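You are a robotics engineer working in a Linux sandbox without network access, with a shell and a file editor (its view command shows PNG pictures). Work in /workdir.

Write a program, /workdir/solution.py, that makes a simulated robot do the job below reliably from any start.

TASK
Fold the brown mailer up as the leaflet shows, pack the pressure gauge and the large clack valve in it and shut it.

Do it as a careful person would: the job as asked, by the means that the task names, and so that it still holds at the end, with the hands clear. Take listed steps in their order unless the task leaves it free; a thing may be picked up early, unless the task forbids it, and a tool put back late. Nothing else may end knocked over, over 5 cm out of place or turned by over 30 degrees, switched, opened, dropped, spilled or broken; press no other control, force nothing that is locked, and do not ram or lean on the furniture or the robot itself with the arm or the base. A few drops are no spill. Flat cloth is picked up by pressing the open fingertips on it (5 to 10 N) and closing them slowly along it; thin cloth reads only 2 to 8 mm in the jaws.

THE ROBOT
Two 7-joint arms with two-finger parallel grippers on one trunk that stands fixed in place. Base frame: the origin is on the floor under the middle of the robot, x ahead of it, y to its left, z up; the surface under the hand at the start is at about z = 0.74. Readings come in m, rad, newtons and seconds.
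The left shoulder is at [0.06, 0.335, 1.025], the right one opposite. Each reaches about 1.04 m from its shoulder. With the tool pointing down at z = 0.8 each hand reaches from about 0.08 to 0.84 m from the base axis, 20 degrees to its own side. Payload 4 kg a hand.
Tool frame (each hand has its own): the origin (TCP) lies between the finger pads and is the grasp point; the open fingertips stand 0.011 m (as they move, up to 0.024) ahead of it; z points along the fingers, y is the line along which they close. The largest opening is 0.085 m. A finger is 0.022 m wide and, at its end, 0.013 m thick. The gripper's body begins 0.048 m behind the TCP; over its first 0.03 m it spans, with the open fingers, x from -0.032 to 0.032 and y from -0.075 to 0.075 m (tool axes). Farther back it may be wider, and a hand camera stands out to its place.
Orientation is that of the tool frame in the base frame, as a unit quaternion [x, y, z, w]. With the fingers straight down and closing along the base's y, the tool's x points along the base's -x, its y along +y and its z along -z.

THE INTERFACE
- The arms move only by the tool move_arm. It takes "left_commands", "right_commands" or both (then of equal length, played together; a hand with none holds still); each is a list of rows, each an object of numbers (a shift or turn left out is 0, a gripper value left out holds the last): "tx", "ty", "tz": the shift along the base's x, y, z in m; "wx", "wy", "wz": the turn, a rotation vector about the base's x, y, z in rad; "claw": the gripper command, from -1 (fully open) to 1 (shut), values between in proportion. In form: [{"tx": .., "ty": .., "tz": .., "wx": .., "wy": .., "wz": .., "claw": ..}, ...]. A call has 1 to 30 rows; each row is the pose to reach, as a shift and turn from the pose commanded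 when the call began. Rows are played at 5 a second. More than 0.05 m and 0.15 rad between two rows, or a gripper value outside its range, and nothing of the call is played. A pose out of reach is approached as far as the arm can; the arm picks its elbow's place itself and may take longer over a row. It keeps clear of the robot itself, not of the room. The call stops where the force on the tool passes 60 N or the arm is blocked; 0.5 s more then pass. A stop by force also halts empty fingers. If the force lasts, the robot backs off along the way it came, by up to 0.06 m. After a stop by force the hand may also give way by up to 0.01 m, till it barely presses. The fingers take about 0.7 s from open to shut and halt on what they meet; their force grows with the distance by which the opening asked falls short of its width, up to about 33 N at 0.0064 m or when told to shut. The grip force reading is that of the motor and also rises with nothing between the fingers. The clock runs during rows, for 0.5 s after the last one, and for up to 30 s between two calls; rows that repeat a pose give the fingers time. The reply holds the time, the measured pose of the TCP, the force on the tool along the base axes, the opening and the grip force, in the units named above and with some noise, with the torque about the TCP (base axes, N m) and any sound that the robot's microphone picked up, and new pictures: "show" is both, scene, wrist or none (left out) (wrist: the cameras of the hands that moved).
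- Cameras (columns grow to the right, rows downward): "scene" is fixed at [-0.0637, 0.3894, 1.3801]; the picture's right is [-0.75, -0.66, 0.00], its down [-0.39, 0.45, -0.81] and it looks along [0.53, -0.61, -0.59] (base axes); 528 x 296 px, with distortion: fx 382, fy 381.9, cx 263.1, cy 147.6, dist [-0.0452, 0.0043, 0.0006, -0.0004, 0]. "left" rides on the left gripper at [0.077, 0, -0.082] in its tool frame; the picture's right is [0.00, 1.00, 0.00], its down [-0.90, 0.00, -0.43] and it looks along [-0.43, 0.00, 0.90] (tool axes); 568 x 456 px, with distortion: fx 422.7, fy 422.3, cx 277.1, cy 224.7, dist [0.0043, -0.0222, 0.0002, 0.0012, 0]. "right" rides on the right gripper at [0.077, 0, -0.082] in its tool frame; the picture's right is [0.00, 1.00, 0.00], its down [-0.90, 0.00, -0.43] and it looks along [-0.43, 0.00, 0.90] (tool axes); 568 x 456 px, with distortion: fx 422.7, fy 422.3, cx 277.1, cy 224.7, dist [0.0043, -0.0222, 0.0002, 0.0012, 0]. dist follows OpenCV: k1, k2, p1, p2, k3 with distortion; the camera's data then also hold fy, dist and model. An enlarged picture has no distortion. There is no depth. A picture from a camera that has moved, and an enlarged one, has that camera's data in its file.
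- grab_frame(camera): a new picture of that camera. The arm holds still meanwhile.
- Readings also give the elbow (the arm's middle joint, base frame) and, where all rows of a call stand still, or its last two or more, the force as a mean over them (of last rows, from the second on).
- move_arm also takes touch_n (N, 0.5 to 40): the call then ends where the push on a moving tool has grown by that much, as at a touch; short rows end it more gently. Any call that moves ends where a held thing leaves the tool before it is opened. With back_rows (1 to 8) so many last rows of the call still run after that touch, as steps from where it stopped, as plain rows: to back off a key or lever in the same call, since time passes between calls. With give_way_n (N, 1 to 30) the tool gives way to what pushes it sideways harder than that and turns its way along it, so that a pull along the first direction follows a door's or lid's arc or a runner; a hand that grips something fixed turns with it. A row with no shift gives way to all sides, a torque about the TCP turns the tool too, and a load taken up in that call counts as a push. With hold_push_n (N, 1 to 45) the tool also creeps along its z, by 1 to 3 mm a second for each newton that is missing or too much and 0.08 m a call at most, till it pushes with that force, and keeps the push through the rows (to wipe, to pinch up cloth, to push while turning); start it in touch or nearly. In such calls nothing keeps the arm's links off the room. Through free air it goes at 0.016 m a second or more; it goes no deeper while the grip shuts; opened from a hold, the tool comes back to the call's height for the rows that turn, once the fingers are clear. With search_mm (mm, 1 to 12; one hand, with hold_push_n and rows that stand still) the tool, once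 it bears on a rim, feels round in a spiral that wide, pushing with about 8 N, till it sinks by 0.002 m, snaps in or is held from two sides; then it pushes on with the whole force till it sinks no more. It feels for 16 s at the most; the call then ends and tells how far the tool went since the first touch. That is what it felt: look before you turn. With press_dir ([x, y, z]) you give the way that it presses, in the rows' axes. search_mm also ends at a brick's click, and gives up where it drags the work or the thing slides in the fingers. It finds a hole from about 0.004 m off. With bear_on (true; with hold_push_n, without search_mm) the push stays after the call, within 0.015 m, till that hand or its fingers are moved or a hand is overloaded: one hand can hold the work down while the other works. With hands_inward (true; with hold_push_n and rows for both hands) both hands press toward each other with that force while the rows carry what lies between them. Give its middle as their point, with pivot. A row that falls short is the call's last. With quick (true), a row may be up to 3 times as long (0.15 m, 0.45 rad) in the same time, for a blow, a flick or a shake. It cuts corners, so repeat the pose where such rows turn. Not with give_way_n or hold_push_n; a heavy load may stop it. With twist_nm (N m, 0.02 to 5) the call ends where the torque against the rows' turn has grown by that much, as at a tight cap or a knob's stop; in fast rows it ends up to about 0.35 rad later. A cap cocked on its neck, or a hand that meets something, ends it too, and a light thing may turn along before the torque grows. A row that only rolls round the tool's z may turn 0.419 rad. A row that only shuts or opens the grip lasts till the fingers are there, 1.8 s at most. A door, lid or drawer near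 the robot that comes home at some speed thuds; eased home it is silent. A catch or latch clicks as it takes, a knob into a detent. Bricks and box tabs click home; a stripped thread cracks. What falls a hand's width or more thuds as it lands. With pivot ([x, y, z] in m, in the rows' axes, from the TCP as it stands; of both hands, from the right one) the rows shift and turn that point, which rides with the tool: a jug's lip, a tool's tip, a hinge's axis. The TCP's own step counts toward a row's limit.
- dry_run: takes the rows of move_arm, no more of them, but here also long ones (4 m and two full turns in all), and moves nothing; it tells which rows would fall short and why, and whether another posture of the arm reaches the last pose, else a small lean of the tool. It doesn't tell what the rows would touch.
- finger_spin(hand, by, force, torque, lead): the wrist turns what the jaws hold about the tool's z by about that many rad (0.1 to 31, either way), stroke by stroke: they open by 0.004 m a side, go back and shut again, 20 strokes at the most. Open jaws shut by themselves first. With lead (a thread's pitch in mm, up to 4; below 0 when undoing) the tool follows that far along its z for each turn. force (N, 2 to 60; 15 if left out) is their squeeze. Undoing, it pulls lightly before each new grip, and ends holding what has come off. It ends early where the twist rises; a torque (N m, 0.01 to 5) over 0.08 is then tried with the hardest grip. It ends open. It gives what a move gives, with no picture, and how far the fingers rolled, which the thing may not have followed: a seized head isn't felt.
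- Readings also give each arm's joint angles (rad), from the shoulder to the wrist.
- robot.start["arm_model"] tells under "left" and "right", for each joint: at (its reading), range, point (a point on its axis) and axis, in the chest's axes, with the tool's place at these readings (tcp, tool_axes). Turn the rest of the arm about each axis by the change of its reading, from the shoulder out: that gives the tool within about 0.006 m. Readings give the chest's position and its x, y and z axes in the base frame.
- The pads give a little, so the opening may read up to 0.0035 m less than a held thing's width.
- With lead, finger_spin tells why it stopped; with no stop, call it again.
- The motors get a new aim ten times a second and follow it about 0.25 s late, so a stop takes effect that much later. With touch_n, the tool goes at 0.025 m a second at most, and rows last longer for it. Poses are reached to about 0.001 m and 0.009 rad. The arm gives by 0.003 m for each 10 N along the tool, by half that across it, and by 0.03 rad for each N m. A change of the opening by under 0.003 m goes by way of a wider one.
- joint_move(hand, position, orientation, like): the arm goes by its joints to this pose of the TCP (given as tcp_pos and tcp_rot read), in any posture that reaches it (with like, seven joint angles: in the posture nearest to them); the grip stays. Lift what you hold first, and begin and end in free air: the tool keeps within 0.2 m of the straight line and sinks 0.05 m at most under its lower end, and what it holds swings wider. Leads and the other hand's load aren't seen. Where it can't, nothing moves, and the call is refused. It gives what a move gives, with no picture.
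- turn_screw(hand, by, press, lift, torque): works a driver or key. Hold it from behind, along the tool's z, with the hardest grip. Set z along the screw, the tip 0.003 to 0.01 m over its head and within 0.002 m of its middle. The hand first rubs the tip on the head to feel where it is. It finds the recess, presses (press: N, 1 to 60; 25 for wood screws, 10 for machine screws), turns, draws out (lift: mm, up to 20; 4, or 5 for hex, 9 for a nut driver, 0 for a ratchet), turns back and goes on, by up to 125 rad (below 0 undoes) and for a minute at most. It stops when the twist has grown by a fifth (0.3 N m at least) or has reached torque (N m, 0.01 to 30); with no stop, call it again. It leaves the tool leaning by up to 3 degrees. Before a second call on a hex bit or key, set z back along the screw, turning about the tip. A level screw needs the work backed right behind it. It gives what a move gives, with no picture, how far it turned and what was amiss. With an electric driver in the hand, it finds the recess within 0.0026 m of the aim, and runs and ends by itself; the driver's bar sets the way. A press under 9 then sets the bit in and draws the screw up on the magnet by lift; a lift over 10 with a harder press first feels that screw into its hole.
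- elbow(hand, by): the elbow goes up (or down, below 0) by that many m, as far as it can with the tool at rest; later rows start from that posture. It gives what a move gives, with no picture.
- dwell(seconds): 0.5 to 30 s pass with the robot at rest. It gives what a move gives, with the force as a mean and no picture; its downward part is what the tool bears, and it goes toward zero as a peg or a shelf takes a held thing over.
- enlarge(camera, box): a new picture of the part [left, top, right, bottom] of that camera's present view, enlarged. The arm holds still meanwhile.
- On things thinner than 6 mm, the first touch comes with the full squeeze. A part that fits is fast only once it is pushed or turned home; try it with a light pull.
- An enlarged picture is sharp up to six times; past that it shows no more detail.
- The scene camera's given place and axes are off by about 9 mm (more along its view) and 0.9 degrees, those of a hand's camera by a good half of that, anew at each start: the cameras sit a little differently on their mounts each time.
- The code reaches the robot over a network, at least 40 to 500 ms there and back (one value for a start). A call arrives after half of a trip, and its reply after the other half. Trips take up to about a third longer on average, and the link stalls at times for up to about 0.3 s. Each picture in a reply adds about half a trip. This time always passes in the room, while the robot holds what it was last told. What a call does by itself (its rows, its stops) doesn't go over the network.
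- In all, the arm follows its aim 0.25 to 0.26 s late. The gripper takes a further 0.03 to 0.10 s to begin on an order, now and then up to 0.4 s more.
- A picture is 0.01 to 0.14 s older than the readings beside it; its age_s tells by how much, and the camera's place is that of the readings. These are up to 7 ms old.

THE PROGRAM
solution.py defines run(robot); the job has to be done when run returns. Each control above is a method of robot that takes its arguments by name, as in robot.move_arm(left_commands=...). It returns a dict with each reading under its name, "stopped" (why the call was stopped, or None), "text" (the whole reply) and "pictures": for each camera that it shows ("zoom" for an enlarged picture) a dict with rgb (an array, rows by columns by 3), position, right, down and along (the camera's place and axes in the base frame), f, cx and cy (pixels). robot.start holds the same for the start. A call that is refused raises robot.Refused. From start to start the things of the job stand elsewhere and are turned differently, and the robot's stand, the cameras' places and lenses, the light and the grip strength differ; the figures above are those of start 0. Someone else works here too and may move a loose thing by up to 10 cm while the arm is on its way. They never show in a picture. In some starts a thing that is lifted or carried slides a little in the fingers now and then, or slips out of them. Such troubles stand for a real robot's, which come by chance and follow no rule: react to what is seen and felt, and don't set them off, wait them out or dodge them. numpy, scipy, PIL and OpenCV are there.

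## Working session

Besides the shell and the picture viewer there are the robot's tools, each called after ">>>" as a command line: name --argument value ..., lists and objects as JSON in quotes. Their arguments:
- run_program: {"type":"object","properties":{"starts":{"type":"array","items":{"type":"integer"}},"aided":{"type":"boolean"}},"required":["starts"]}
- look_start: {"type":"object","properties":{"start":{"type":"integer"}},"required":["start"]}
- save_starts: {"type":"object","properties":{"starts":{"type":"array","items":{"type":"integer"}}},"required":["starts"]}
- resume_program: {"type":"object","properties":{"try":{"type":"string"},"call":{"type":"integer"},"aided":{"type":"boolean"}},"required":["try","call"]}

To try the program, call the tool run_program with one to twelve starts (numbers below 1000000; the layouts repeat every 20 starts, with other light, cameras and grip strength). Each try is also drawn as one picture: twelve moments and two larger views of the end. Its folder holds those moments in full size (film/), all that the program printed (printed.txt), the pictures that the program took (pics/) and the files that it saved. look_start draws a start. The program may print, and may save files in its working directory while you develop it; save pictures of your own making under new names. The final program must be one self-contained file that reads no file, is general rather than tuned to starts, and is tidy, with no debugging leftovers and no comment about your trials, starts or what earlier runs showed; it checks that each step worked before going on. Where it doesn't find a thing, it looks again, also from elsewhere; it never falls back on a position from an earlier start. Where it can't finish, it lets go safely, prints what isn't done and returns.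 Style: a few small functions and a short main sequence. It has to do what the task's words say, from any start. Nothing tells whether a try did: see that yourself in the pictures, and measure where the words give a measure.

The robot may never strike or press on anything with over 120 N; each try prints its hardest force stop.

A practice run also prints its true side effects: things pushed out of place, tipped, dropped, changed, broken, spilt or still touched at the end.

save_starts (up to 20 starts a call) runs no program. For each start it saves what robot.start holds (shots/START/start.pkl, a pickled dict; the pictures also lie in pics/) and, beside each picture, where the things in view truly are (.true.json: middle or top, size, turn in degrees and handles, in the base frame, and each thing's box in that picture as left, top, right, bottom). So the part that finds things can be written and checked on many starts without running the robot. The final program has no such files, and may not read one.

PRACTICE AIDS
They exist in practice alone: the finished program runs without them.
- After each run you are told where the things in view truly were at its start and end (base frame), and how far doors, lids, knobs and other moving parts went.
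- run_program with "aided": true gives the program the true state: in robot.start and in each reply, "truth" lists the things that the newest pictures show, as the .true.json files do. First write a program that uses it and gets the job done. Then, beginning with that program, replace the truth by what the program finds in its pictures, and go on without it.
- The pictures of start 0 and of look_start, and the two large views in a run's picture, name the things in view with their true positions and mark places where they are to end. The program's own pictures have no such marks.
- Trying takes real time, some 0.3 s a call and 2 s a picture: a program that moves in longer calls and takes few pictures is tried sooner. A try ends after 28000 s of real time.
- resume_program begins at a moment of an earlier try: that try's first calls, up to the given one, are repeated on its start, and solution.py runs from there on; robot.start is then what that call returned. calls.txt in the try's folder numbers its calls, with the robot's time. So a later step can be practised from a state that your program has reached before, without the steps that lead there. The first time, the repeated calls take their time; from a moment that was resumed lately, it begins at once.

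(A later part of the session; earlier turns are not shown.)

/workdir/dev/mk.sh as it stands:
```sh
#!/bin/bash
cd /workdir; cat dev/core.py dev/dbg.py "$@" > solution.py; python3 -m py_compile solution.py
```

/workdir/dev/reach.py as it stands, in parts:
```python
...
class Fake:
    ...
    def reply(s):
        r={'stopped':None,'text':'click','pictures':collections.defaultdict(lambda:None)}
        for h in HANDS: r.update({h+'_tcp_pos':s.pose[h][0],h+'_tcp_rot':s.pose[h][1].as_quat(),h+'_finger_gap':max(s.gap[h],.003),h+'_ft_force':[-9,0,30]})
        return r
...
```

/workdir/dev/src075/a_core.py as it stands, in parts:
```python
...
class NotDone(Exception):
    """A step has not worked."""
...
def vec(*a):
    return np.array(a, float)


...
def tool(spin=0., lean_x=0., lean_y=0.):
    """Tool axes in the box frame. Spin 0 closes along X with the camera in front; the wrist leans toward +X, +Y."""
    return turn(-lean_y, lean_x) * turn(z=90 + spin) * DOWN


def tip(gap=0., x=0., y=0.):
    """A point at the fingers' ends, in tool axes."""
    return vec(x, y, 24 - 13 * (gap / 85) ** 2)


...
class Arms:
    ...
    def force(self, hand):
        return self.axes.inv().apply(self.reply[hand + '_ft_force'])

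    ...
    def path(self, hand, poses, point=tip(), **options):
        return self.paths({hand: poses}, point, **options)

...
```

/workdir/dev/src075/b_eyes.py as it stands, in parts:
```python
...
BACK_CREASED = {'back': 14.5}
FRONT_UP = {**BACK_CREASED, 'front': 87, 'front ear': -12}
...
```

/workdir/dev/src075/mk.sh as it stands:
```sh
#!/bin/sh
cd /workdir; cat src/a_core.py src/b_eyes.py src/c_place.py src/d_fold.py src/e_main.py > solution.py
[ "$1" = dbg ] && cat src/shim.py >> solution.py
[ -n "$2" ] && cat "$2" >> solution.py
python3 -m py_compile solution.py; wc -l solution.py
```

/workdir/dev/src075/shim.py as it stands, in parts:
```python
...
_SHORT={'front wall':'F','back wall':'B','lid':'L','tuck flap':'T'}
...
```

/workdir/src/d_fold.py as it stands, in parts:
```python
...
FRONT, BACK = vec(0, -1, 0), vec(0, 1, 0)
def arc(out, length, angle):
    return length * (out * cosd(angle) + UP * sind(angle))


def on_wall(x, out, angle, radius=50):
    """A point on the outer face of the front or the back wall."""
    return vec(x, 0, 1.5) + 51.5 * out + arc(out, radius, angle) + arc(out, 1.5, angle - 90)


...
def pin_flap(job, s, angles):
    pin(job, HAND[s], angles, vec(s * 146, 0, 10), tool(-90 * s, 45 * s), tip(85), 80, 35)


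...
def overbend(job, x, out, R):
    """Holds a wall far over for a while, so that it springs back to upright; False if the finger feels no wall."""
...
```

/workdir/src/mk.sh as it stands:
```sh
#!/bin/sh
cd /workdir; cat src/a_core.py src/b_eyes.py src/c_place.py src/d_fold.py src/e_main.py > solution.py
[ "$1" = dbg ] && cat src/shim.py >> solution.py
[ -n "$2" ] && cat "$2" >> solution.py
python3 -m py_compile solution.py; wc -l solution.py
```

```bash
cd /workdir; cat src/shim.py; cat dev/log.py; cat my/i2.py; cat my/i3.py
```

```text
import pickle, sys, time, traceback
_SHORT={'front wall':'F','back wall':'B','lid':'L','tuck flap':'T'}
for _sd in ('left','right'):
    for _k,_v in {'front ear':'fe','back ear':'be','outer wall':'o','wall top':'t','inner wall':'i','lid wing':'w'}.items(): _SHORT[_sd+' '+_k]=_sd[0]+_v
_LOG=[]; _NOTES=[]
class Spy:
    def __init__(s,robot): s.r=robot; s.start=robot.start; s.Refused=robot.Refused
    def __getattr__(s,name):
        def call(**kw):
            f=sys._getframe(1); stack=[]; job=None
            while f and f.f_code.co_name not in('run','fold_tray'):
                stack.append('%s:%d'%(f.f_code.co_name,f.f_lineno))
                if isinstance(f.f_locals.get('self'),Arms): job=f.f_locals['self']
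                f=f.f_back
            r=getattr(s.r,name)(**kw)
            want={}
            for h in HANDS:
                if h+'_commands' in kw:
                    c=kw[h+'_commands'][-1]; p,R=job.aim[h]
                    want[h]=(p+1000*vec(*[c.get(k,0) for k in('tx','ty','tz')]),(Rot.from_rotvec([c.get(k,0) for k in('wx','wy','wz')])*R).as_quat(),len(kw[h+'_commands']))
            e={k:v for k,v in r.items() if k!='pictures'}
            e.update(stack=stack[::-1],call=name,opts={k:v for k,v in kw.items() if 'commands' not in k},box=job.box.copy(),want=want,notes=list(_NOTES),things=dict(job.things),
                     cams={h:(c.mount.copy(),c.wood) for h,c in job.cameras.items()},pictures={k:dict(v,rgb=cv2.imencode('.png',v['rgb'])[1]) for k,v in (r.get('pictures') or {}).items()},cpu=time.process_time())
            _NOTES.clear(); _LOG.append(e)
            return r
        return call
def _noting(name,f,fmt):
    def g(*a,**k):
        r=f(*a,**k); _NOTES.append((name,fmt(a,r))); return r
    return g
fit=_noting('fit',fit,lambda a,r:r)
View.find=_noting('find',View.find,lambda a,r:(a[1],*r))
_run=run
def run(robot):
    try: _run(Spy(robot))
    except Exception: traceback.print_exc(file=sys.stdout)
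    finally: pickle.dump((_LOG,_NOTES),open('log.pkl','wb'))
"""log.py RUN(e.g. 061_start3) [regex on stack] : prints the calls of a shim log"""
import sys,pickle,glob,re,numpy as np
exec(open('/workdir/src/a_core.py').read())
SH={'front wall':'F','back wall':'B','lid':'L','tuck flap':'T'}
for sd in ('left','right'):
    for k,v in {'front ear':'fe','back ear':'be','outer wall':'o','wall top':'t','inner wall':'i','lid wing':'w'}.items(): SH[sd+' '+k]=sd[0]+v
SKIP=('until_done','send','play','paths','path','go','shift','call','<lambda>','<genexpr>','<listcomp>','look_at_mailer')
def load(run):
    L,notes=pickle.load(open(glob.glob('/workdir/runs/'+run)[0]+'/log.pkl','rb')); A={}; TH={}
    for n,e in enumerate(L):
        for v in e['pictures'].values():
            if v['rgb'].ndim<3: v['rgb']=cv2.imdecode(v['rgb'],1)
        T={x['name']:x for x in e.get('truth') or []}; TH.update(T); e['T']=T; e['TH']=dict(TH); e['n']=n+1
        e['fresh']={SH[k[13:]]:x['now'] for k,x in T.items() if k[13:] in SH}; A.update(e['fresh']); e['A']=dict(A)
        e['tag']='/'.join(x for x in e['stack'] if x.split(':')[0] not in SKIP)
        e['true']=true_box(T,A); e['after']=L[n+1]['notes'] if n+1<len(L) else notes
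    return L
def true_box(T,A):
    P={'front wall':(0,-51.5),'back wall':(0,51.5),'left outer wall':(-83.5,0),'right outer wall':(83.5,0)}
    if abs(A.get('B',0))<1: P.update({'lid':(0,112.4),'tuck flap':(0,212)})
    if abs(A.get('lo',0))<1 and abs(A.get('ro',0))<1: P.update({'left inner wall':(-151.15,0),'right inner wall':(151.15,0)})
    a=[];b=[];yaw=None
    if 'brown mailer' in T: a.append((0,0)); b.append(T['brown mailer']['centre'][:2]); yaw=T['brown mailer']['yaw']
    for k,v in P.items():
        if 'brown mailer '+k in T: a.append(v); b.append(T['brown mailer '+k]['pivot'][:2])
    if len(a)<2 and yaw is None: return None
    a=np.array(a)@[1,1j]; b=1000*np.array(b)@[1,1j]
    r=np.sum((b-b.mean())*np.conj(a-a.mean()))+(1e4*np.exp(1j*np.radians(yaw)) if yaw is not None else 0); r/=abs(r); c=b.mean()-r*a.mean()
    return vec(c.real,c.imag,np.degrees(np.angle(r)))
def rel(box,p):
    d=turn(z=-box[2]).apply((p-box)*LEVEL); d[2]=(p[2]-box[2]+180)%360-180; return d
def extra(e):
    x=[l for l in e['text'].split('\n') if l and not l.startswith(('time','left_','right_','chest','left joints','right joints','stopped in','hardest press','stops so far','pictures'))]
    st=e['stopped'] or ''
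    return ('' if not st else ' STOP '+('touch' if 'changed by as much' in st else st[11:75]))+(' TEXT '+' '.join(x)[:150].replace('out of reach, approached as far as the arm can','OOR') if x else '')
def pose(e,h):
    ax=turn(z=e['box'][2]).inv(); R=Rot.from_quat(e[h+'_tcp_rot']); g=1000*e[h+'_finger_gap']; p=1000*vec(*e[h+'_tcp_pos'])-TABLE*UP
    return ax.apply(p+R.apply(tip(g))-e['box']*LEVEL),ax.apply(e[h+'_ft_force']),g,(ax.apply(p-e['want'][h][0]) if h in e['want'] else None)
def line(e,prev=None,keys=None):
    o='%d t%.0f %s'%(e['n'],e['time'],e['tag'] if prev is None else e['tag'].split('/')[-1] if prev['tag'].split(':')[0]==e['tag'].split(':')[0] else e['tag'])
    for h in (e['want'] or HANDS):
        p,f,g,d=pose(e,h); o+=' %s %.0f,%.0f,%.1f g%.1f f%.0f,%.0f,%.0f'%(h[0].upper(),*p,g,*f)
        if d is not None and norm(d)>2: o+=' e%.0f,%.0f,%.0f'%tuple(d)
    o+=' |'+''.join(' %s=%.0f'%(k,v) for k,v in e['fresh'].items() if (k in keys if keys else prev is None and abs(v)>1.5 or prev is not None and abs(v-prev['A'].get(k,0))>1.5))
    if e['true'] is not None:
        d=rel(e['box'],e['true'])
        if norm(d)>1.5: o+=' box%.0f,%.0f,%.1f'%tuple(d)
    for k,v in e['after']:
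        if k=='fit': o+=' FIT %.2f'%v[1]+(' err %.1f,%.1f,%.1f'%tuple(rel(e['true'],v[0])) if e['true'] is not None else '')
        if k=='find':
            t=e['TH'].get('large clack valve' if 'valve' in v[0] else v[0]); o+=' FIND %s %.2f'%(v[0][:5],v[1])
            if t and v[2] is not None: o+=' off %.0f,%.0f'%(norm(v[2][:2]-1000*vec(*t['centre'][:2])),(v[3]-t['yaw']+90)%180-90)
    return (o+extra(e)).replace('-0,','0,').replace('-0 ','0 ')
if __name__=='__main__':
    L=load(sys.argv[1]); pat=sys.argv[2] if len(sys.argv)>2 else '.'; prev=None
    for e in L:
        ok=(eval('%d in range(%s)'%(e['n'],pat.replace('-',','))) if re.fullmatch(r'\d+-\d+',pat) else re.search(pat,e['tag']+extra(e)+(' FIT' if e['after'] else '')))
        if ok: print(line(e,prev,sys.argv[3].split() if len(sys.argv)>3 else None)); prev=e
import sys; sys.path.insert(0,'/workdir/dev')
from log import *
for g in sys.argv[1:]:
  for r in sorted(glob.glob('/workdir/runs/'+g)):
    if not glob.glob(r+"/log.pkl"): continue
    L=load(r.split('/')[-1]); es=[e for e in L if e['tag'].startswith('shut_lid') and 'right' in e['want']]
    if not es: continue
    k=max(i for i,e in enumerate(es) if 'start_lid' in e['tag'])
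    o=r[-11:]
    e=es[k]; A=e['A']; d=rel(e['box'],e['true']) if e['true'] is not None else [0,0,0]
    o+=' F%.0f box%.1f,%.1f,%.1f |'%(A['F'],*d)
    for e in es[k:k+5]:
        p,f,g,d=pose(e,'right'); fr=e['fresh']
        o+=' g%.0f f%.0f,%.0f,%.0f L%s T%s|'%(g,*f,*['%.0f'%fr[x] if x in fr else '?' for x in 'LT'])
    print(o.replace('-0,','0,').replace('-0 ','0 '))
import sys; sys.path.insert(0,'/workdir/dev')
from log import *
for g in sys.argv[1:]:
  for r in sorted(glob.glob('/workdir/runs/'+g)):
    if not glob.glob(r+"/log.pkl"): continue
    L=load(r.split('/')[-1]); es=[e for e in L if e['tag'].startswith('raise_back') and 'right' in e['want'] and 'pin' not in e['tag']]
    if not es: continue
    cb=[e for e in L if e['tag'].startswith('crease_back') and 'lift_edge' in e['tag']]
    o=r[-11:]+' x%.0f Bmax%.0f'%(es[0]['box'][0],max(e['A']['B'] for e in cb))
    e=es[1]; A=e['A']; d=rel(e['box'],e['true']) if e['true'] is not None else [0,0,0]
    o+=' B%.1f box%.1f,%.1f |'%(es[0]['A']['B'],*d[1:])
    for e in es[1:4]:
        p,f,g,d=pose(e,'right'); fr=e['fresh']
        o+=' %.0f,%.0f f%.0f,%.0f B%s L%s T%s|'%(*p[1:],*f[1:],*['%.0f'%fr[x] if x in fr else '?' for x in 'BLT'])
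    print(o.replace('-0,','0,').replace('-0 ','0 ').replace('-0|','0|'))
```

```bash
cd /workdir; python3 dev/log.py 076_start96 'STOP' 'L T F' | cut -c1-220 | tail -20; echo; python3 dev/log.py 076_start96 'catch_tuck|shut_lid' 'L T F' | cut -c1-200 | tail -42
```

```text
41 t153 crease_back:745/set_out:680/slide:659 L -130,-41,2.5 g0.1 f0,-1,2 e-82,25,4 R 148,96,1.0 g0.0 f2,-2,4 e20,-83,2 | F=0 box7,24,-2.5 STOP row 9 (right hand): the force on the tool passed its limit at 60
75 t276 hold:205 L -14,85,7.0 g0.0 f0,0,1 e2,0,6 | L=0 T=0 F=0 STOP touch
91 t309 raise_front:766/pin_floor:712/pin:703/hold:205 L 31,24,7.0 g0.0 f0,0,0 e0,-1,6 | F=0 L=0 STOP touch
113 t359 raise_back:791/pin_flap:716/pin:703/hold:205 L -145,0,11.1 g81.1 f1,0,0 e0,0,8 | F=87 box0,2,0.3 STOP touch
127 t409 release:212 L -146,0,23.5 g82.8 f-1,1,0 e-2,1,-31 | F=87 L=1 STOP row 4 (left hand): the held thing left the tool; the commanded p
131 t414 fold_all_ears:842/pin_flap:716/pin:703/hold:205 L -147,3,11.2 g80.1 f0,0,0 e-2,3,8 | F=87 L=1 STOP touch
144 t461 release:212 L -146,4,20.5 g80.1 f1,1,0 e0,0,-34 | STOP row 4 (left hand): the held thing left the tool; the commanded p
148 t467 hold:205 R 144,-1,10.9 g80.0 f1,1,2 e-1,-1,8 | STOP touch
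166 t532 release:212 R 146,-1,21.2 g80.0 f0,1,0 e2,1,-33 | F=88 L=1 T=1 STOP row 4 (right hand): the held thing left the tool; the commanded 
191 t601 latch_side:936/jaws:878 L -63,-8,35.4 g44.5 f0,-1,0 e0,0,4 | F=87 box0,1,0.2 STOP row 3 (left hand): the held thing left the tool; the commanded p
243 t701 pack:958/carry:581 L -30,-4,22.4 g33.0 f0,0,0 e-2,-1,13 | F=87 L=1 box-3,-1,0.0 STOP touch
278 t795 shut:1105/shut_lid:1201/hold:205 L -85,-14,63.8 g30.0 f0,0,0 e1,1,9 | F=87 L=-1 T=53 STOP touch
374 t1053 hold:205 L -87,-15,62.9 g30.5 f-1,0,1 e0,0,8 | L=60 T=17 F=85 STOP touch
387 t1089 release:212 L -84,-15,71.4 g29.8 f0,0,0 e2,-2,-35 | L=60 T=10 F=85 box2,0,-0.2 STOP row 3 (left hand): the held thing left the tool; the commanded p
398 t1124 hold:205 L -87,-16,63.1 g29.5 f-1,1,1 e0,-1,9 | L=60 T=10 F=85 STOP touch
421 t1192 hold:205 L -86,-15,63.5 g29.8 f-1,0,0 e1,0,9 | L=60 T=10 F=85 STOP touch

396 t1118 hold:204 L -131,-8,181.8 g29.5 f0,0,-1 | T=10 L=60
397 t1122 hold:204 L -86,-16,71.1 g29.5 f-1,-1,0 | L=60 T=10 F=85
398 t1124 hold:205 L -87,-16,63.1 g29.5 f-1,1,1 e0,-1,9 | L=60 T=10 F=85 STOP touch
399 t1126 hold:207 L -85,-15,62.7 g30.6 f-3,-3,18 | L=60 T=10 F=85
400 t1128 shut_lid:1068 R 161,1,249.9 g84.6 f0,0,0 | L=60 T=10 F=85
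401 t1131 catch_tuck:1057 R 32,-12,173.6 g62.1 f0,0,-1 e0,-2,-1 | T=10 L=60 F=85
402 t1135 catch_tuck:1058 R 31,-9,100.4 g62.1 f1,-1,1 | L=79 T=20 F=85
403 t1137 catch_tuck:1059 R 32,-18,97.4 g41.5 f0,-1,1 | L=79 T=20 F=85
404 t1139 shut_lid:1073 R 31,-22,82.4 g41.5 f0,1,0 | L=88 T=20 F=85
405 t1141 shut_lid:1075 R 32,-32,74.4 g41.5 f0,1,1 | T=20 L=88 F=85
406 t1143 shut_lid:1077 R 32,-53,77.2 g85.0 f0,1,1 | T=22 F=85 L=80
407 t1145 shut_lid:1079 R 31,-59,64.1 g85.0 f0,2,6 e-1,1,3 | T=6 F=85 L=90
408 t1152 dwell:200 L -85,-15,62.4 g29.9 f-2,-1,17 R 32,-60,64.1 g85.0 f0,2,6 | T=6 F=85 L=90
409 t1154 shut_lid:1082 R 32,-61,72.7 g85.0 f0,1,0 | T=10 F=85 L=83
410 t1157 shut_lid:1083 R 199,-62,248.9 g84.8 f0,1,-1 e-1,-2,-1 | L=60 T=10 F=85
411 t1159 release:212 L -88,-16,96.8 g29.8 f-1,-1,-1 e-2,-1,-10 | L=60 T=10 F=85
412 t1160 release:214 L -118,-17,136.9 g29.8 f-1,-1,0 | T=10 L=60 F=85
413 t1164 shut_lid:1085 L -149,-1,170.8 g85.3 f0,0,-1 | T=10 L=60 F=85
414 t1165 shut_lid:1086 L -149,-1,170.8 g85.3 f1,0,0 | T=10 L=60 F=85
415 t1166 look:482 L -149,-2,221.8 g85.3 f0,0,0 e1,-2,2 R 199,-62,248.9 g84.8 f0,0,0 e-1,-2,-1 | T=10 L=60
416 t1173 look:483 L -163,-24,219.6 g85.3 f-1,0,0 R 168,-44,219.8 g84.8 f-1,0,1 | T=10 L=60
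417 t1177 look:483 L -170,-36,219.9 g85.3 f0,0,0 R 168,-44,219.8 g84.8 f1,0,0 | T=10 L=60
418 t1178 look:484 L -170,-36,220.0 g85.3 f0,0,0 R 168,-44,219.8 g84.8 f0,-1,0 | T=10 L=60 FIT 0.96 err -0.3,0.1,0.1 FIT 0.97 err -0.3,0.1,0.1 FIT 0.93 err -0.3,0.1,0.1
419 t1186 hold:204 L -129,-8,180.8 g29.8 f0,1,0 | T=10 L=60
420 t1191 hold:204 L -87,-15,69.8 g29.8 f0,0,-1 | L=60 T=10 F=85
421 t1192 hold:205 L -86,-15,63.5 g29.8 f-1,0,0 e1,0,9 | L=60 T=10 F=85 STOP touch
422 t1194 hold:207 L -85,-15,63.0 g30.8 f-2,-3,17 | L=60 T=10 F=85
423 t1197 shut_lid:1068 R 160,2,249.4 g84.8 f-1,0,0 | L=60 T=10 F=85
424 t1199 catch_tuck:1057 R 32,-11,174.2 g62.1 f-1,0,0 | T=10 L=60 F=85
425 t1204 catch_tuck:1058 R 32,-8,100.7 g62.1 f-1,-1,1 | L=77 T=18
426 t1205 catch_tuck:1059 R 32,-18,97.6 g42.2 f1,0,0 | L=77 T=18 F=85
427 t1208 shut_lid:1073 R 32,-23,81.5 g42.2 f0,0,1 | L=86 T=18 F=85
428 t1209 shut_lid:1075 R 32,-32,74.2 g42.2 f1,0,0 | L=86 T=18 F=85
429 t1211 shut_lid:1077 R 32,-53,77.3 g85.2 f0,-1,2 | T=21 F=85 L=78
430 t1213 shut_lid:1079 R 32,-59,64.3 g85.2 f2,2,6 e0,2,3 | T=9 F=85 L=88
431 t1220 dwell:200 L -85,-14,62.8 g30.8 f-2,-1,18 R 32,-59,64.2 g85.2 f2,2,6 | T=8 F=85 L=88
432 t1222 shut_lid:1082 R 33,-61,72.1 g85.2 f0,1,1 | T=10 F=85 L=81
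433 t1226 shut_lid:1083 R 200,-62,249.6 g85.2 f1,0,0 | L=60 T=10 F=85
434 t1227 release:212 L -87,-14,96.7 g30.0 f1,0,0 e-1,0,-11 | L=60 T=10 F=85
435 t1228 release:214 L -117,-15,136.8 g30.0 f0,0,0 | T=10 L=60 F=85
436 t1232 shut_lid:1085 L -150,1,168.8 g85.4 f0,0,0 | T=10 L=60 F=85
437 t1233 shut_lid:1086 L -150,1,168.8 g85.4 f0,0,0 | T=10 L=60 F=85
```

```bash
cd /workdir; python3 my/i2.py '072_*' '073_*' '074_*' | cut -c1-200; python3 dev/log.py 076_start106 'raise_back' 'B L T F' | cut -c1-220
```

```text
072_start72 F86 box4.0,1.9,0.1 | g43 f-1,1,2 L20 T111| g43 f0,-2,5 L63 T108| g42 f0,1,1 L70 T101| g42 f-1,0,2 L76 T99| g85 f1,2,1 L75 T100|
072_start75 F86 box3.1,1.3,-0.9 | g43 f-2,1,1 L20 T112| g43 f-1,-2,4 L63 T110| g42 f0,0,2 L76 T99| g85 f0,2,1 L75 T99| g85 f0,1,2 L90 T89|
072_start76 F86 box2.4,0.8,-0.4 | g40 f2,1,3 L21 T113| g40 f0,-3,6 L63 T112| g42 f0,1,0 L69 T101| g43 f1,1,3 L75 T99| g85 f1,1,1 L74 T100|
072_start77 F86 box1.7,1.0,-0.0 | g42 f0,1,0 L51 T67| g42 f0,-1,5 L84 T43| g43 f0,0,2 L83 T50| g85 f0,-1,2 L76 T54| g85 f0,0,5 L84 T42|
073_start78 F86 box1.0,0.1,-0.5 | g43 f-3,-2,6 L30 T105| g43 f0,-3,1 L77 T95| g42 f1,0,3 L80 T95| g85 f-1,0,0 L80 T95| g85 f1,1,2 L91 T88|
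073_start79 F86 box0.2,0.4,0.5 | g42 f-1,0,3 L14 T111| g44 f-1,-2,5 L62 T108| g42 f1,0,0 L67 T102| g42 f0,1,3 L76 T99| g85 f0,0,1 L76 T99|
073_start80 F86 box0.6,0.2,-0.1 | g42 f0,0,2 L13 T109| g43 f0,-1,5 L63 T110| g42 f-1,-1,4 L77 T98| g85 f0,1,2 L76 T99| g85 f0,0,2 L90 T89|
073_start81 F86 box0.4,0.4,0.3 | g43 f0,0,3 L12 T110| g43 f0,-3,5 L63 T108| g42 f-1,0,0 L67 T102| g42 f0,0,2 L74 T100| g85 f0,2,3 L74 T100|
073_start82 F86 box0.6,0.1,0.1 | g42 f-1,-2,4 L19 T112| g44 f0,-3,5 L62 T109| g42 f-1,1,0 L70 T101| g42 f1,1,3 L74 T100| g85 f0,2,2 L74 T100|
073_start83 F86 box0.1,0.3,0.5 | g43 f-1,0,1 L11 T111| g43 f0,-3,4 L62 T110| g42 f1,0,1 L66 T102| g42 f1,-1,4 L76 T99| g85 f0,2,2 L76 T99|
073_start84 F86 box0.5,-0.3,0.1 | g42 f-1,-1,4 L12 T111| g44 f0,-3,4 L62 T110| g57 f0,1,0 L65 T102| g42 f-1,1,2 L71 T101| g42 f0,0,3 L76 T99|
073_start85 F86 box0.1,0.1,-0.1 | g43 f0,0,4 L15 T112| g44 f-1,-4,5 L62 T108| g42 f0,0,1 L70 T101| g42 f0,0,3 L75 T99| g85 f-1,2,2 L74 T99|
073_start86 F87 box1.5,0.3,-0.3 | g43 f0,0,2 L14 T109| g43 f0,-2,3 L62 T110| g42 f-1,0,1 L69 T102| g42 f0,-1,3 L76 T100| g85 f0,0,1 L76 T99|
073_start88 F86 box0.5,-0.3,-0.2 | g40 f1,1,4 L13 T111| g44 f0,-2,4 L62 T112| g42 f1,0,1 L70 T101| g42 f1,-1,4 L75 T99| g85 f1,2,2 L75 T100|
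073_start89 F85 box1.3,0.2,-0.4 | g43 f1,0,3 L12 T109| g44 f0,-2,5 L62 T110| g42 f0,0,1 L68 T101| g42 f0,1,2 L76 T99| g85 f-1,2,3 L75 T99|
073_start92 F86 box0.9,0.6,0.1 | g42 f0,1,2 L12 T110| g43 f0,-4,5 L62 T109| g42 f1,0,1 L68 T102| g42 f1,1,3 L77 T99| g85 f0,-1,0 L77 T99|
074_start78 F86 box1.6,0.8,-0.5 | g43 f1,0,4 L17 T111| g44 f-1,-1,3 L62 T111| g42 f0,-3,3 L69 T103| g42 f1,-1,4 L75 T100| g85 f1,2,3 L75 T100|
074_start87 F86 box1.5,0.8,-0.3 | g43 f0,0,2 L10 T114| g43 f2,-2,4 L64 T112| g42 f0,1,3 L78 T98| g85 f0,0,2 L78 T98| g85 f-1,2,2 L91 T88|
074_start90 F85 box0.8,1.1,-0.3 | g42 f0,0,3 L13 T112| g43 f1,-3,5 L63 T108| g42 f-1,0,2 L77 T98| g85 f1,2,1 L75 T99| g85 f0,3,2 L90 T89|
074_start91 F85 box1.2,0.1,-0.1 | g43 f1,1,2 L10 T113| g43 f0,-2,5 L63 T110| g42 f0,1,3 L78 T98| g85 f-1,2,2 L77 T98| g85 f1,1,3 L91 T88|
074_start93 F85 box1.3,0.7,-0.1 | g42 f1,0,3 L11 T112| g44 f-1,-4,5 L63 T108| g42 f0,0,0 L71 T100| g42 f-1,1,3 L76 T99| g85 f1,2,2 L75 T99|
074_start94 F86 box0.5,0.3,0.2 | g42 f0,0,2 L10 T112| g43 f-1,-4,5 L62 T111| g42 f0,1,2 L76 T99| g85 f-1,1,2 L75 T100| g85 f1,1,1 L91 T88|
92 t218 raise_back:791/pin_flap:716/pin:703/hold:204 L -146,0,18.0 g79.9 f0,1,1 e-1,0,-2 | F=86 B=15 box0,2,0.7
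93 t219 hold:205 L -146,0,11.0 g79.9 f0,0,0 e-1,0,8 | F=86 B=15 box0,2,0.7 STOP touch
94 t221 hold:207 L -146,0,9.9 g83.2 f-1,-1,37 e1,0,-2 | F=86 B=15 box0,2,0.7
95 t222 look:482 R 52,-96,207.1 g0.0 f0,1,0 e-3,0,0 | F=86 B=15 L=0 box0,2,0.7
96 t224 look:483 R 168,-39,221.3 g85.2 f0,0,0 e-1,2,1 | F=86 B=15 L=0 box0,2,0.7
97 t224 look:484 R 168,-39,221.4 g85.2 f0,0,0 e-2,2,1 | F=86 B=15 L=0 box0,2,0.7 FIT 0.86 err 0.9,0.3,-0.3 FIT 0.86 err 0.9,0.5,-0.3 FIT 0.87 err 0.9,0.4,-0.3
98 t232 raise_back:792 R -34,272,132.8 g0.0 f-1,0,-1 e1,-2,0 | T=0 F=86 L=0 B=15
99 t234 raise_back:792 R -40,272,19.6 g0.0 f0,0,0 | T=0 L=-1 F=86 B=15
100 t240 raise_back:794 R -40,81,201.9 g0.0 f1,1,0 | T=3 L=10 F=86 B=78
101 t245 raise_back:794 R -26,37,56.5 g0.0 f1,6,20 e-1,7,10 | L=118 B=60 T=-15 F=99
102 t247 overbend:756 R -24,24,38.8 g0.0 f0,0,22 e-2,3,11 | L=139 B=64 T=-35 F=57
103 t248 overbend:759 R -24,20,35.6 g0.0 f1,-2,28 e-2,3,14 | L=141 B=70 T=-46 F=48
104 t256 dwell:200 L -147,-2,10.0 g82.3 f-1,-1,34 R -24,20,33.8 g0.0 f0,-1,24 | L=142 B=72 T=-51 F=48
105 t260 raise_back:797 R -38,181,259.9 g0.0 f0,0,0 e2,0,0 | F=69 B=41 L=88 T=-27
106 t264 raise_back:799 R 221,-1,150.8 g0.0 f1,-1,0 | F=70 B=41 L=88
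107 t265 release:212 L -147,-1,20.4 g80.1 f0,0,1 e-1,0,-34 | F=70 B=41 L=88 STOP row 4 (left hand): the held thing left the tool; the commanded p
108 t267 release:212 L -147,-2,55.0 g80.1 f0,1,-1 | L=88 F=70 T=-27 B=41
109 t268 release:214 L -178,0,94.7 g80.1 f0,0,0 | T=-27 L=88
```

```bash
cd /workdir; cp my/x.py my/x076.py; cat > my/x.py <<'EOF'
_F=open('probe.txt','w')
def show(job,tag,keys='B L T',hand='right'):
    A={_SHORT.get(x['name'][13:]):x.get('now') for x in job.reply.get('truth') or []}
    print(tag,'f%.1f,%.1f'%(*job.force(hand)[1:],),' '.join('%s=%.0f'%(k,A[k]) for k in keys.split() if k in A),job.reply['stopped'] and 'STOP' or '',file=_F,flush=True,end='|')
def raise_back(job):
    R, P, rest = tool(-180), tip(x=-11), BACK_CREASED['back']
    def at(a):
        if a > 90:
            return on_wall(0.4 * a - 76, BACK, a,
                           np.interp(a, [90, 97, 105, 115, 122, 130], [205, 150, 125, 100, 75, 50])), R
        return vec(-40, 51.5, 1.5 - np.interp(a, [rest, rest + 10, 88], [34, 28, 8])) + arc(BACK, 211, a), R
    pin_flap(job, -1, FRONT_UP)
    job.path('right', [(vec(60, 100, 160), tool(-90)), *[(vec(-40, 274, z), tool(-180, 0, -8)) for z in (130, 18)],
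                       (vec(-40, 260, 18), R)], P, gap=0)
    job.path('right', [at(a) for a in [*np.linspace(rest, 30, 8), *np.linspace(32, 80, 20)]], P); show(job,'80')
    for a in (85,90,92,93.5,95,96,97,99,102,105,110,115,120,124,128):
        job.path('right', [at(a)], P, pace=4, may_stop=True); show(job,'%g'%a)
    overbend(job, -22, BACK, R); show(job,'over')
    job.path('right', [at(a) for a in (140, 128, 122, 115, 105, 97, 90)]
             + [(vec(-40, 170, z), R) for z in (205, 260)], P); show(job,'off')
    raise NotDone('probe')
EOF
src/mk.sh dbg my/x.py
```

```text
1194 solution.py
```

>>> run_program --starts '[106,86,97,99,78]' --aided true

```text
start 106: the program ran to its end; ended at 281 s after 126 calls; force stops 0; side effects: none; picture: runs/077_start106/film.png
truly, at the start (base frame, m): brown mailer middle [0.345, -0.204, 0.741], turned -68.0 degrees; pressure gauge middle [0.505, 0.028, 0.748], turned 154.0 degrees; brown mailer inside top [0.349, -0.203, 0.743], turned -68.0 degrees; large clack valve middle [0.445, 0.186, 0.749], turned -87.0 degrees; brown mailer right back ear middle [0.458, -0.269, 0.741], turned to 0.0 degrees (shut 90.0, open 0.0); brown mailer right wall top middle [0.4, -0.341, 0.741], turned to -0.0 degrees (shut 90.0, open 0.0); brown mailer right outer wall middle [0.388, -0.31, 0.741], turned to -0.0 degrees (shut 90.0, open 0.0); whistle bowl middle [0.477, 0.345, 0.799], turned -90.0 degrees; brown mailer right inner wall middle [0.413, -0.372, 0.741], turned to -0.0 degrees (shut 90.0, open 0.0); brown mailer right lid wing middle [0.531, -0.231, 0.741], turned to 0.0 degrees (shut 90.0, open 0.0); brown mailer right front ear middle [0.309, -0.329, 0.741], turned to -0.0 degrees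 (shut 90.0, open 0.0); brown mailer back wall middle [0.422, -0.174, 0.741], turned to -0.0 degrees (shut 90.0, open 0.0); brown mailer left lid wing middle [0.461, -0.056, 0.741], turned to 0.0 degrees (shut 90.0, open 0.0); brown mailer lid middle [0.496, -0.144, 0.741], turned to -0.0 degrees (shut 90.0, open 0.0); brown mailer front wall middle [0.27, -0.235, 0.741], turned to 0.0 degrees (shut 90.0, open 0.0); brown mailer tuck flap middle [0.567, -0.115, 0.741], turned to -0.0 degrees (shut 90.0, open 0.0)
truly, at the end (base frame, m): brown mailer middle [0.386, -0.122, 0.742], turned -89.0 degrees; pressure gauge middle [0.525, 0.113, 0.748], turned 83.0 degrees; brown mailer inside top [0.39, -0.122, 0.743], turned -89.0 degrees; large clack valve middle [0.445, 0.186, 0.749], turned -87.0 degrees; brown mailer tuck flap middle [0.444, -0.121, 0.929], turned to 1.2 degrees (shut 90.0, open 0.0); brown mailer left lid wing middle [0.441, -0.027, 0.853], turned to 0.4 degrees (shut 90.0, open 0.0); brown mailer lid middle [0.442, -0.121, 0.852], turned to 0.5 degrees (shut 90.0, open 0.0); brown mailer right lid wing middle [0.443, -0.216, 0.852], turned to 0.1 degrees (shut 90.0, open 0.0); brown mailer left front ear middle [0.327, -0.021, 0.77], turned to -12.8 degrees (shut 90.0, open 0.0); brown mailer left back ear middle [0.442, -0.019, 0.77], turned to -12.2 degrees (shut 90.0, open 0.0); brown mailer left inner wall middle [0.384, 0.059, 0.742], turned to 1.2 degrees (shut 90.0, open 0.0); brown mailer left wall top middle [0.384, 0.026, 0.742], turned to -1.2 degrees (shut 90.0, open 0.0); brown mailer left outer wall middle [0.385, -0.008, 0.742], turned to -0.0 degrees (shut 90.0, open 0.0); brown mailer back wall middle [0.439, -0.121, 0.772], turned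 to 87.5 degrees (shut 90.0, open 0.0); mailer leaflet middle [0.773, -0.165, 0.873], turned -93.0 degrees; brown mailer front wall middle [0.333, -0.123, 0.772], turned to 86.9 degrees (shut 90.0, open 0.0)
truly, parts that move: brown mailer right back ear turns from 90 (shut) to 0 (open) degrees: 0 at the start, -28 to 0.1 on the way, -28 at the end; brown mailer right wall top turns from 90 (shut) to 0 (open) degrees: -0 at the start, -0 to 0.1 on the way, 0.1 at the end; brown mailer right outer wall turns from 90 (shut) to 0 (open) degrees: -0 at the start, -0 to 3.7 on the way, 0.2 at the end; brown mailer right inner wall turns from 90 (shut) to 0 (open) degrees: -0 at the start, -0 to -0 on the way, -0 at the end; brown mailer right lid wing turns from 90 (shut) to 0 (open) degrees: 0 at the start, 0 to 0.1 on the way, 0.1 at the end; brown mailer right front ear turns from 90 (shut) to 0 (open) degrees: -0 at the start, -27.9 to -0 on the way, -12.8 at the end; brown mailer back wall turns from 90 (shut) to 0 (open) degrees: -0 at the start, -0 to 148.4 on the way, 87.5 at the end; brown mailer left lid wing turns from 90 (shut) to 0 (open) degrees: 0 at the start, 0 to 0.5 on the way, 0.4 at the end
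Trouble: probe. Not done: fold the mailer up, pack the pressure gauge, pack the clack valve, fold the lid's flaps, shut the mailer

start 86: the program ran to its end; ended at 348 s after 129 calls; force stops 0; side effects: none; picture: runs/077_start86/film.png
truly, at the start (base frame, m): brown mailer middle [0.345, -0.204, 0.741], turned -68.0 degrees; pressure gauge middle [0.505, 0.029, 0.748], turned 154.0 degrees; brown mailer inside top [0.349, -0.203, 0.743], turned -68.0 degrees; large clack valve middle [0.445, 0.187, 0.749], turned -87.0 degrees; brown mailer right inner wall middle [0.413, -0.372, 0.741], turned to -0.0 degrees (shut 90.0, open 0.0); brown mailer right wall top middle [0.401, -0.341, 0.741], turned to -0.0 degrees (shut 90.0, open 0.0); brown mailer right outer wall middle [0.388, -0.31, 0.741], turned to -0.0 degrees (shut 90.0, open 0.0); brown mailer right back ear middle [0.458, -0.269, 0.741], turned to 0.0 degrees (shut 90.0, open 0.0); brown mailer left back ear middle [0.382, -0.079, 0.741], turned to 0.0 degrees (shut 90.0, open 0.0); brown mailer left inner wall middle [0.278, -0.036, 0.741], turned to -0.0 degrees (shut 90.0, open 0.0); brown mailer left lid wing middle [0.461, -0.056, 0.741], turned to 0.0 degrees (shut 90.0, open 0.0); brown mailer left wall top middle [0.29, -0.067, 0.741], turned to -0.0 degrees (shut 90.0, open 0.0); brown mailer right lid wing middle [0.531, -0.231, 0.741], turned to 0.0 degrees (shut 90.0, open 0.0); green t-shirt middle [0.407, -0.609, 0.773]; brown mailer right front ear middle [0.309, -0.329, 0.741], turned to -0.0 degrees (shut 90.0, open 0.0); brown mailer left outer wall middle [0.303, -0.098, 0.741], turned to -0.0 degrees (shut 90.0, open 0.0)
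truly, at the end (base frame, m): brown mailer middle [0.384, -0.122, 0.742], turned -91.0 degrees; pressure gauge middle [0.532, 0.11, 0.748], turned 83.0 degrees; brown mailer inside top [0.388, -0.122, 0.743], turned -91.0 degrees; large clack valve middle [0.445, 0.187, 0.749], turned -87.0 degrees; brown mailer left lid wing middle [0.442, -0.029, 0.823], turned to -6.4 degrees (shut 90.0, open 0.0); brown mailer tuck flap middle [0.392, -0.122, 0.879], turned to -24.7 degrees (shut 90.0, open 0.0); brown mailer lid middle [0.439, -0.123, 0.821], turned to 89.4 degrees (shut 90.0, open 0.0); brown mailer left front ear middle [0.321, -0.019, 0.768], turned to -9.8 degrees (shut 90.0, open 0.0); brown mailer right lid wing middle [0.438, -0.217, 0.821], turned to -0.7 degrees (shut 90.0, open 0.0); brown mailer left inner wall middle [0.387, 0.059, 0.742], turned to 1.4 degrees (shut 90.0, open 0.0); brown mailer left back ear middle [0.456, -0.021, 0.764], turned to 0.6 degrees (shut 90.0, open 0.0); brown mailer left wall top middle [0.386, 0.026, 0.742], turned to -1.4 degrees (shut 90.0, open 0.0); brown mailer left outer wall middle [0.386, -0.008, 0.742], turned to -0.0 degrees (shut 90.0, open 0.0); brown mailer back wall middle [0.456, -0.123, 0.764], turned to 48.4 degrees (shut 90.0, open 0.0); mailer leaflet middle [0.773, -0.165, 0.873], turned -93.0 degrees; brown mailer front wall middle [0.322, -0.121, 0.77], turned to 69.6 degrees (shut 90.0, open 0.0)
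truly, parts that move: brown mailer right inner wall turns from 90 (shut) to 0 (open) degrees: -0 at the start, -0 to -0 on the way, 0 at the end; brown mailer right wall top turns from 90 (shut) to 0 (open) degrees: -0 at the start, -0 to 0.4 on the way, 0.3 at the end; brown mailer right outer wall turns from 90 (shut) to 0 (open) degrees: -0 at the start, -0 to 2.8 on the way, 0.2 at the end; brown mailer right back ear turns from 90 (shut) to 0 (open) degrees: 0 at the start, -0.1 to 0.3 on the way, 0.3 at the end; brown mailer left back ear turns from 90 (shut) to 0 (open) degrees: 0 at the start, -0.8 to 0.7 on the way, 0.6 at the end; brown mailer left inner wall turns from 90 (shut) to 0 (open) degrees: -0 at the start, -0 to 1.8 on the way, 1.4 at the end; brown mailer left lid wing turns from 90 (shut) to 0 (open) degrees: 0 at the start, -18.8 to 0.5 on the way, -6.4 at the end; brown mailer left wall top turns from 90 (shut) to 0 (open) degrees: -0 at the start, -1.5 to -0 on the way, -1.4 at the end
Trouble: probe. Not done: fold the mailer up, pack the pressure gauge, pack the clack valve, fold the lid's flaps, shut the mailer

start 97: the program ran to its end; ended at 370 s after 139 calls; force stops 0; side effects: none; picture: runs/077_start97/film.png
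truly, at the start (base frame, m): brown mailer middle [0.461, -0.058, 0.741], turned 178.0 degrees; pressure gauge middle [0.38, 0.209, 0.748], turned -45.0 degrees; brown mailer inside top [0.461, -0.062, 0.743], turned 178.0 degrees; large clack valve middle [0.545, 0.113, 0.749], turned 165.0 degrees; whistle bowl middle [0.527, 0.345, 0.799], turned -90.0 degrees; brown mailer back wall middle [0.459, -0.141, 0.741], turned to -0.0 degrees (shut 90.0, open 0.0); whistle disc middle [0.459, 0.343, 0.758], turned -90.0 degrees; brown mailer lid middle [0.456, -0.221, 0.741], turned to -0.0 degrees (shut 90.0, open 0.0); brown mailer right back ear middle [0.356, -0.136, 0.741], turned to 0.0 degrees (shut 90.0, open 0.0); brown mailer right lid wing middle [0.362, -0.218, 0.741], turned to 0.0 degrees (shut 90.0, open 0.0); whistle bell middle [0.533, 0.415, 0.773], turned -90.0 degrees; copper washer middle [0.463, 0.4, 0.759], turned -90.0 degrees; brown mailer tuck flap middle [0.453, -0.297, 0.741], turned to -0.0 degrees (shut 90.0, open 0.0); brown mailer left lid wing middle [0.55, -0.224, 0.741], turned to 0.0 degrees (shut 90.0, open 0.0); brown mailer left back ear middle [0.561, -0.142, 0.741], turned to 0.0 degrees (shut 90.0, open 0.0); brown mailer right outer wall middle [0.347, -0.055, 0.741], turned to -0.0 degrees (shut 90.0, open 0.0)
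truly, at the end (base frame, m): brown mailer middle [0.419, -0.119, 0.742], turned -92.0 degrees; pressure gauge middle [0.38, 0.209, 0.748], turned -45.0 degrees; brown mailer inside top [0.423, -0.119, 0.743], turned -92.0 degrees; large clack valve middle [0.552, 0.159, 0.749], turned 1.0 degrees; brown mailer tuck flap middle [0.48, -0.121, 0.929], turned to 1.3 degrees (shut 90.0, open 0.0); brown mailer left lid wing middle [0.479, -0.027, 0.852], turned to 0.4 degrees (shut 90.0, open 0.0); brown mailer lid middle [0.477, -0.121, 0.852], turned to 0.7 degrees (shut 90.0, open 0.0); brown mailer right lid wing middle [0.474, -0.215, 0.852], turned to 0.1 degrees (shut 90.0, open 0.0); brown mailer left back ear middle [0.479, -0.019, 0.77], turned to -10.6 degrees (shut 90.0, open 0.0); brown mailer left front ear middle [0.364, -0.016, 0.77], turned to -13.3 degrees (shut 90.0, open 0.0); brown mailer left inner wall middle [0.424, 0.062, 0.742], turned to 1.2 degrees (shut 90.0, open 0.0); brown mailer left wall top middle [0.423, 0.029, 0.742], turned to -0.6 degrees (shut 90.0, open 0.0); brown mailer left outer wall middle [0.422, -0.005, 0.742], turned to 0.0 degrees (shut 90.0, open 0.0); brown mailer back wall middle [0.472, -0.121, 0.772], turned to 86.3 degrees (shut 90.0, open 0.0); mailer leaflet middle [0.83, -0.122, 0.873], turned -92.0 degrees; brown mailer front wall middle [0.366, -0.118, 0.772], turned to 87.2 degrees (shut 90.0, open 0.0)
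truly, parts that move: brown mailer back wall turns from 90 (shut) to 0 (open) degrees: -0 at the start, -0.3 to 147.3 on the way, 86.3 at the end; brown mailer lid turns from 90 (shut) to 0 (open) degrees: -0 at the start, -0.5 to 10.5 on the way, 0.7 at the end; brown mailer right back ear turns from 90 (shut) to 0 (open) degrees: 0 at the start, -26 to 0.1 on the way, -10.6 at the end; brown mailer right lid wing turns from 90 (shut) to 0 (open) degrees: 0 at the start, 0 to 0.1 on the way, 0.1 at the end; brown mailer tuck flap turns from 90 (shut) to 0 (open) degrees: -0 at the start, -0 to 3.3 on the way, 1.3 at the end; brown mailer left lid wing turns from 90 (shut) to 0 (open) degrees: 0 at the start, 0 to 0.5 on the way, 0.4 at the end; brown mailer left back ear turns from 90 (shut) to 0 (open) degrees: 0 at the start, -26 to 0.5 on the way, -10.6 at the end; brown mailer right outer wall turns from 90 (shut) to 0 (open) degrees: -0 at the start, -0.1 to 3.6 on the way, 0.2 at the end
Trouble: probe. Not done: fold the mailer up, pack the pressure gauge, pack the clack valve, fold the lid's flaps, shut the mailer

start 99: the program ran to its end; ended at 297 s after 128 calls; force stops 0; side effects: none; picture: runs/077_start99/film.png
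truly, at the start (base frame, m): brown mailer middle [0.379, -0.126, 0.741], turned -103.0 degrees; pressure gauge middle [0.532, 0.273, 0.748], turned -160.0 degrees; brown mailer inside top [0.383, -0.127, 0.743], turned -103.0 degrees; large clack valve middle [0.506, 0.15, 0.749], turned 0.0 degrees; brown mailer back wall middle [0.459, -0.145, 0.741], turned to -0.0 degrees (shut 90.0, open 0.0); brown mailer right back ear middle [0.434, -0.244, 0.741], turned to 0.0 degrees (shut 90.0, open 0.0); brown mailer right outer wall middle [0.353, -0.237, 0.741], turned to -0.0 degrees (shut 90.0, open 0.0); brown mailer left inner wall middle [0.421, 0.05, 0.741], turned to -0.0 degrees (shut 90.0, open 0.0); brown mailer lid middle [0.537, -0.164, 0.741], turned to -0.0 degrees (shut 90.0, open 0.0); brown mailer right lid wing middle [0.515, -0.256, 0.741], turned to 0.0 degrees (shut 90.0, open 0.0); brown mailer right wall top middle [0.345, -0.27, 0.741], turned to -0.0 degrees (shut 90.0, open 0.0); whistle bowl middle [0.527, 0.395, 0.799], turned -90.0 degrees; brown mailer left back ear middle [0.481, -0.045, 0.741], turned to 0.0 degrees (shut 90.0, open 0.0); brown mailer front wall middle [0.3, -0.107, 0.741], turned to 0.0 degrees (shut 90.0, open 0.0); brown mailer left wall top middle [0.414, 0.018, 0.741], turned to -0.0 degrees (shut 90.0, open 0.0); brown mailer right front ear middle [0.277, -0.207, 0.741], turned to -0.0 degrees (shut 90.0, open 0.0)
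truly, at the end (base frame, m): brown mailer middle [0.417, -0.122, 0.742], turned -93.0 degrees; pressure gauge middle [0.532, 0.273, 0.748], turned -160.0 degrees; brown mailer inside top [0.421, -0.122, 0.743], turned -93.0 degrees; large clack valve middle [0.539, 0.169, 0.749], turned 1.0 degrees; brown mailer tuck flap middle [0.479, -0.125, 0.929], turned to 1.2 degrees (shut 90.0, open 0.0); brown mailer left lid wing middle [0.48, -0.031, 0.852], turned to 0.5 degrees (shut 90.0, open 0.0); brown mailer lid middle [0.475, -0.125, 0.852], turned to 0.6 degrees (shut 90.0, open 0.0); brown mailer right lid wing middle [0.47, -0.219, 0.852], turned to 0.1 degrees (shut 90.0, open 0.0); brown mailer left front ear middle [0.365, -0.017, 0.77], turned to -12.9 degrees (shut 90.0, open 0.0); brown mailer left back ear middle [0.48, -0.023, 0.77], turned to -9.6 degrees (shut 90.0, open 0.0); brown mailer left inner wall middle [0.427, 0.059, 0.742], turned to 1.3 degrees (shut 90.0, open 0.0); brown mailer left wall top middle [0.425, 0.026, 0.742], turned to -1.3 degrees (shut 90.0, open 0.0); brown mailer left outer wall middle [0.423, -0.008, 0.742], turned to -0.1 degrees (shut 90.0, open 0.0); brown mailer back wall middle [0.47, -0.125, 0.772], turned to 86.1 degrees (shut 90.0, open 0.0); mailer leaflet middle [0.833, -0.083, 0.873], turned -89.0 degrees; brown mailer front wall middle [0.364, -0.119, 0.772], turned to 87.1 degrees (shut 90.0, open 0.0)
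truly, parts that move: brown mailer back wall turns from 90 (shut) to 0 (open) degrees: -0 at the start, -0.1 to 146.6 on the way, 86.1 at the end; brown mailer right back ear turns from 90 (shut) to 0 (open) degrees: 0 at the start, -24.1 to 0.1 on the way, -24.1 at the end; brown mailer right outer wall turns from 90 (shut) to 0 (open) degrees: -0 at the start, -0 to 2.6 on the way, 0.2 at the end; brown mailer left inner wall turns from 90 (shut) to 0 (open) degrees: -0 at the start, -0 to 1.7 on the way, 1.3 at the end; brown mailer lid turns from 90 (shut) to 0 (open) degrees: -0 at the start, -0.7 to 9.8 on the way, 0.6 at the end; brown mailer right lid wing turns from 90 (shut) to 0 (open) degrees: 0 at the start, 0 to 0.1 on the way, 0.1 at the end; brown mailer right wall top turns from 90 (shut) to 0 (open) degrees: -0 at the start, -0 to -0 on the way, 0 at the end; brown mailer left back ear turns from 90 (shut) to 0 (open) degrees: 0 at the start, -24.1 to 0.6 on the way, -9.6 at the end
Trouble: probe. Not done: fold the mailer up, pack the pressure gauge, pack the clack valve, fold the lid's flaps, shut the mailer

start 78: the program ran to its end; ended at 496 s after 176 calls; force stops 0; side effects: none; picture: runs/077_start78/film.png
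truly, at the start (base frame, m): brown mailer middle [0.506, -0.248, 0.741], turned 6.0 degrees; pressure gauge middle [0.479, 0.139, 0.748], turned -64.0 degrees; brown mailer inside top [0.506, -0.244, 0.743], turned 6.0 degrees; large clack valve middle [0.556, 0.101, 0.749], turned -138.0 degrees; brown mailer front wall middle [0.515, -0.33, 0.741], turned to 0.0 degrees (shut 90.0, open 0.0); brown mailer right front ear middle [0.617, -0.318, 0.741], turned to -0.0 degrees (shut 90.0, open 0.0); brown mailer right outer wall middle [0.62, -0.237, 0.741], turned to -0.0 degrees (shut 90.0, open 0.0); brown mailer left front ear middle [0.413, -0.339, 0.741], turned to -0.0 degrees (shut 90.0, open 0.0); brown mailer right wall top middle [0.653, -0.233, 0.741], turned to -0.0 degrees (shut 90.0, open 0.0); brown mailer left outer wall middle [0.393, -0.26, 0.741], turned to -0.0 degrees (shut 90.0, open 0.0); brown mailer back wall middle [0.498, -0.167, 0.741], turned to -0.0 degrees (shut 90.0, open 0.0); brown mailer right inner wall middle [0.686, -0.23, 0.741], turned to -0.0 degrees (shut 90.0, open 0.0); brown mailer right back ear middle [0.6, -0.158, 0.741], turned to 0.0 degrees (shut 90.0, open 0.0); brown mailer left wall top middle [0.359, -0.264, 0.741], turned to -0.0 degrees (shut 90.0, open 0.0); brown mailer tuck flap middle [0.482, -0.011, 0.741], turned to -0.0 degrees (shut 90.0, open 0.0); brown mailer left back ear middle [0.396, -0.179, 0.741], turned to 0.0 degrees (shut 90.0, open 0.0)
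truly, at the end (base frame, m): brown mailer middle [0.421, -0.123, 0.742], turned -89.0 degrees; pressure gauge middle [0.29, 0.14, 0.748], turned -90.0 degrees; brown mailer inside top [0.425, -0.123, 0.743], turned -89.0 degrees; large clack valve middle [0.596, 0.143, 0.749], turned -179.0 degrees; brown mailer tuck flap middle [0.482, -0.122, 0.929], turned to 1.2 degrees (shut 90.0, open 0.0); brown mailer left lid wing middle [0.477, -0.028, 0.853], turned to 0.5 degrees (shut 90.0, open 0.0); brown mailer lid middle [0.479, -0.122, 0.852], turned to 0.5 degrees (shut 90.0, open 0.0); brown mailer right lid wing middle [0.48, -0.217, 0.852], turned to 0.2 degrees (shut 90.0, open 0.0); brown mailer left front ear middle [0.362, -0.022, 0.77], turned to -12.1 degrees (shut 90.0, open 0.0); brown mailer left back ear middle [0.477, -0.02, 0.77], turned to -10.9 degrees (shut 90.0, open 0.0); brown mailer left inner wall middle [0.419, 0.058, 0.741], turned to 1.3 degrees (shut 90.0, open 0.0); brown mailer left wall top middle [0.419, 0.025, 0.742], turned to -1.3 degrees (shut 90.0, open 0.0); brown mailer left outer wall middle [0.42, -0.009, 0.742], turned to -0.1 degrees (shut 90.0, open 0.0); brown mailer back wall middle [0.475, -0.122, 0.772], turned to 86.8 degrees (shut 90.0, open 0.0); brown mailer front wall middle [0.368, -0.124, 0.772], turned to 86.5 degrees (shut 90.0, open 0.0); brown mailer right back ear middle [0.48, -0.224, 0.77], turned to -10.9 degrees (shut 90.0, open 0.0)
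truly, parts that move: brown mailer front wall turns from 90 (shut) to 0 (open) degrees: 0 at the start, -0.1 to 146.1 on the way, 86.5 at the end; brown mailer right front ear turns from 90 (shut) to 0 (open) degrees: -0 at the start, -26.9 to 0.2 on the way, -12.1 at the end; brown mailer right outer wall turns from 90 (shut) to 0 (open) degrees: -0 at the start, -0 to 2.6 on the way, 0.2 at the end; brown mailer left front ear turns from 90 (shut) to 0 (open) degrees: -0 at the start, -26.9 to 0.2 on the way, -12.1 at the end; brown mailer right wall top turns from 90 (shut) to 0 (open) degrees: -0 at the start, -0 to 0.3 on the way, 0.3 at the end; brown mailer left outer wall turns from 90 (shut) to 0 (open) degrees: -0 at the start, -1 to 4.8 on the way, -0.1 at the end; brown mailer back wall turns from 90 (shut) to 0 (open) degrees: -0 at the start, -0 to 147.4 on the way, 86.8 at the end; brown mailer right inner wall turns from 90 (shut) to 0 (open) degrees: -0 at the start, -0 to -0 on the way, -0 at the end
Trouble: probe. Not done: fold the mailer up, pack the pressure gauge, pack the clack valve, fold the lid's flaps, shut the mailer
```

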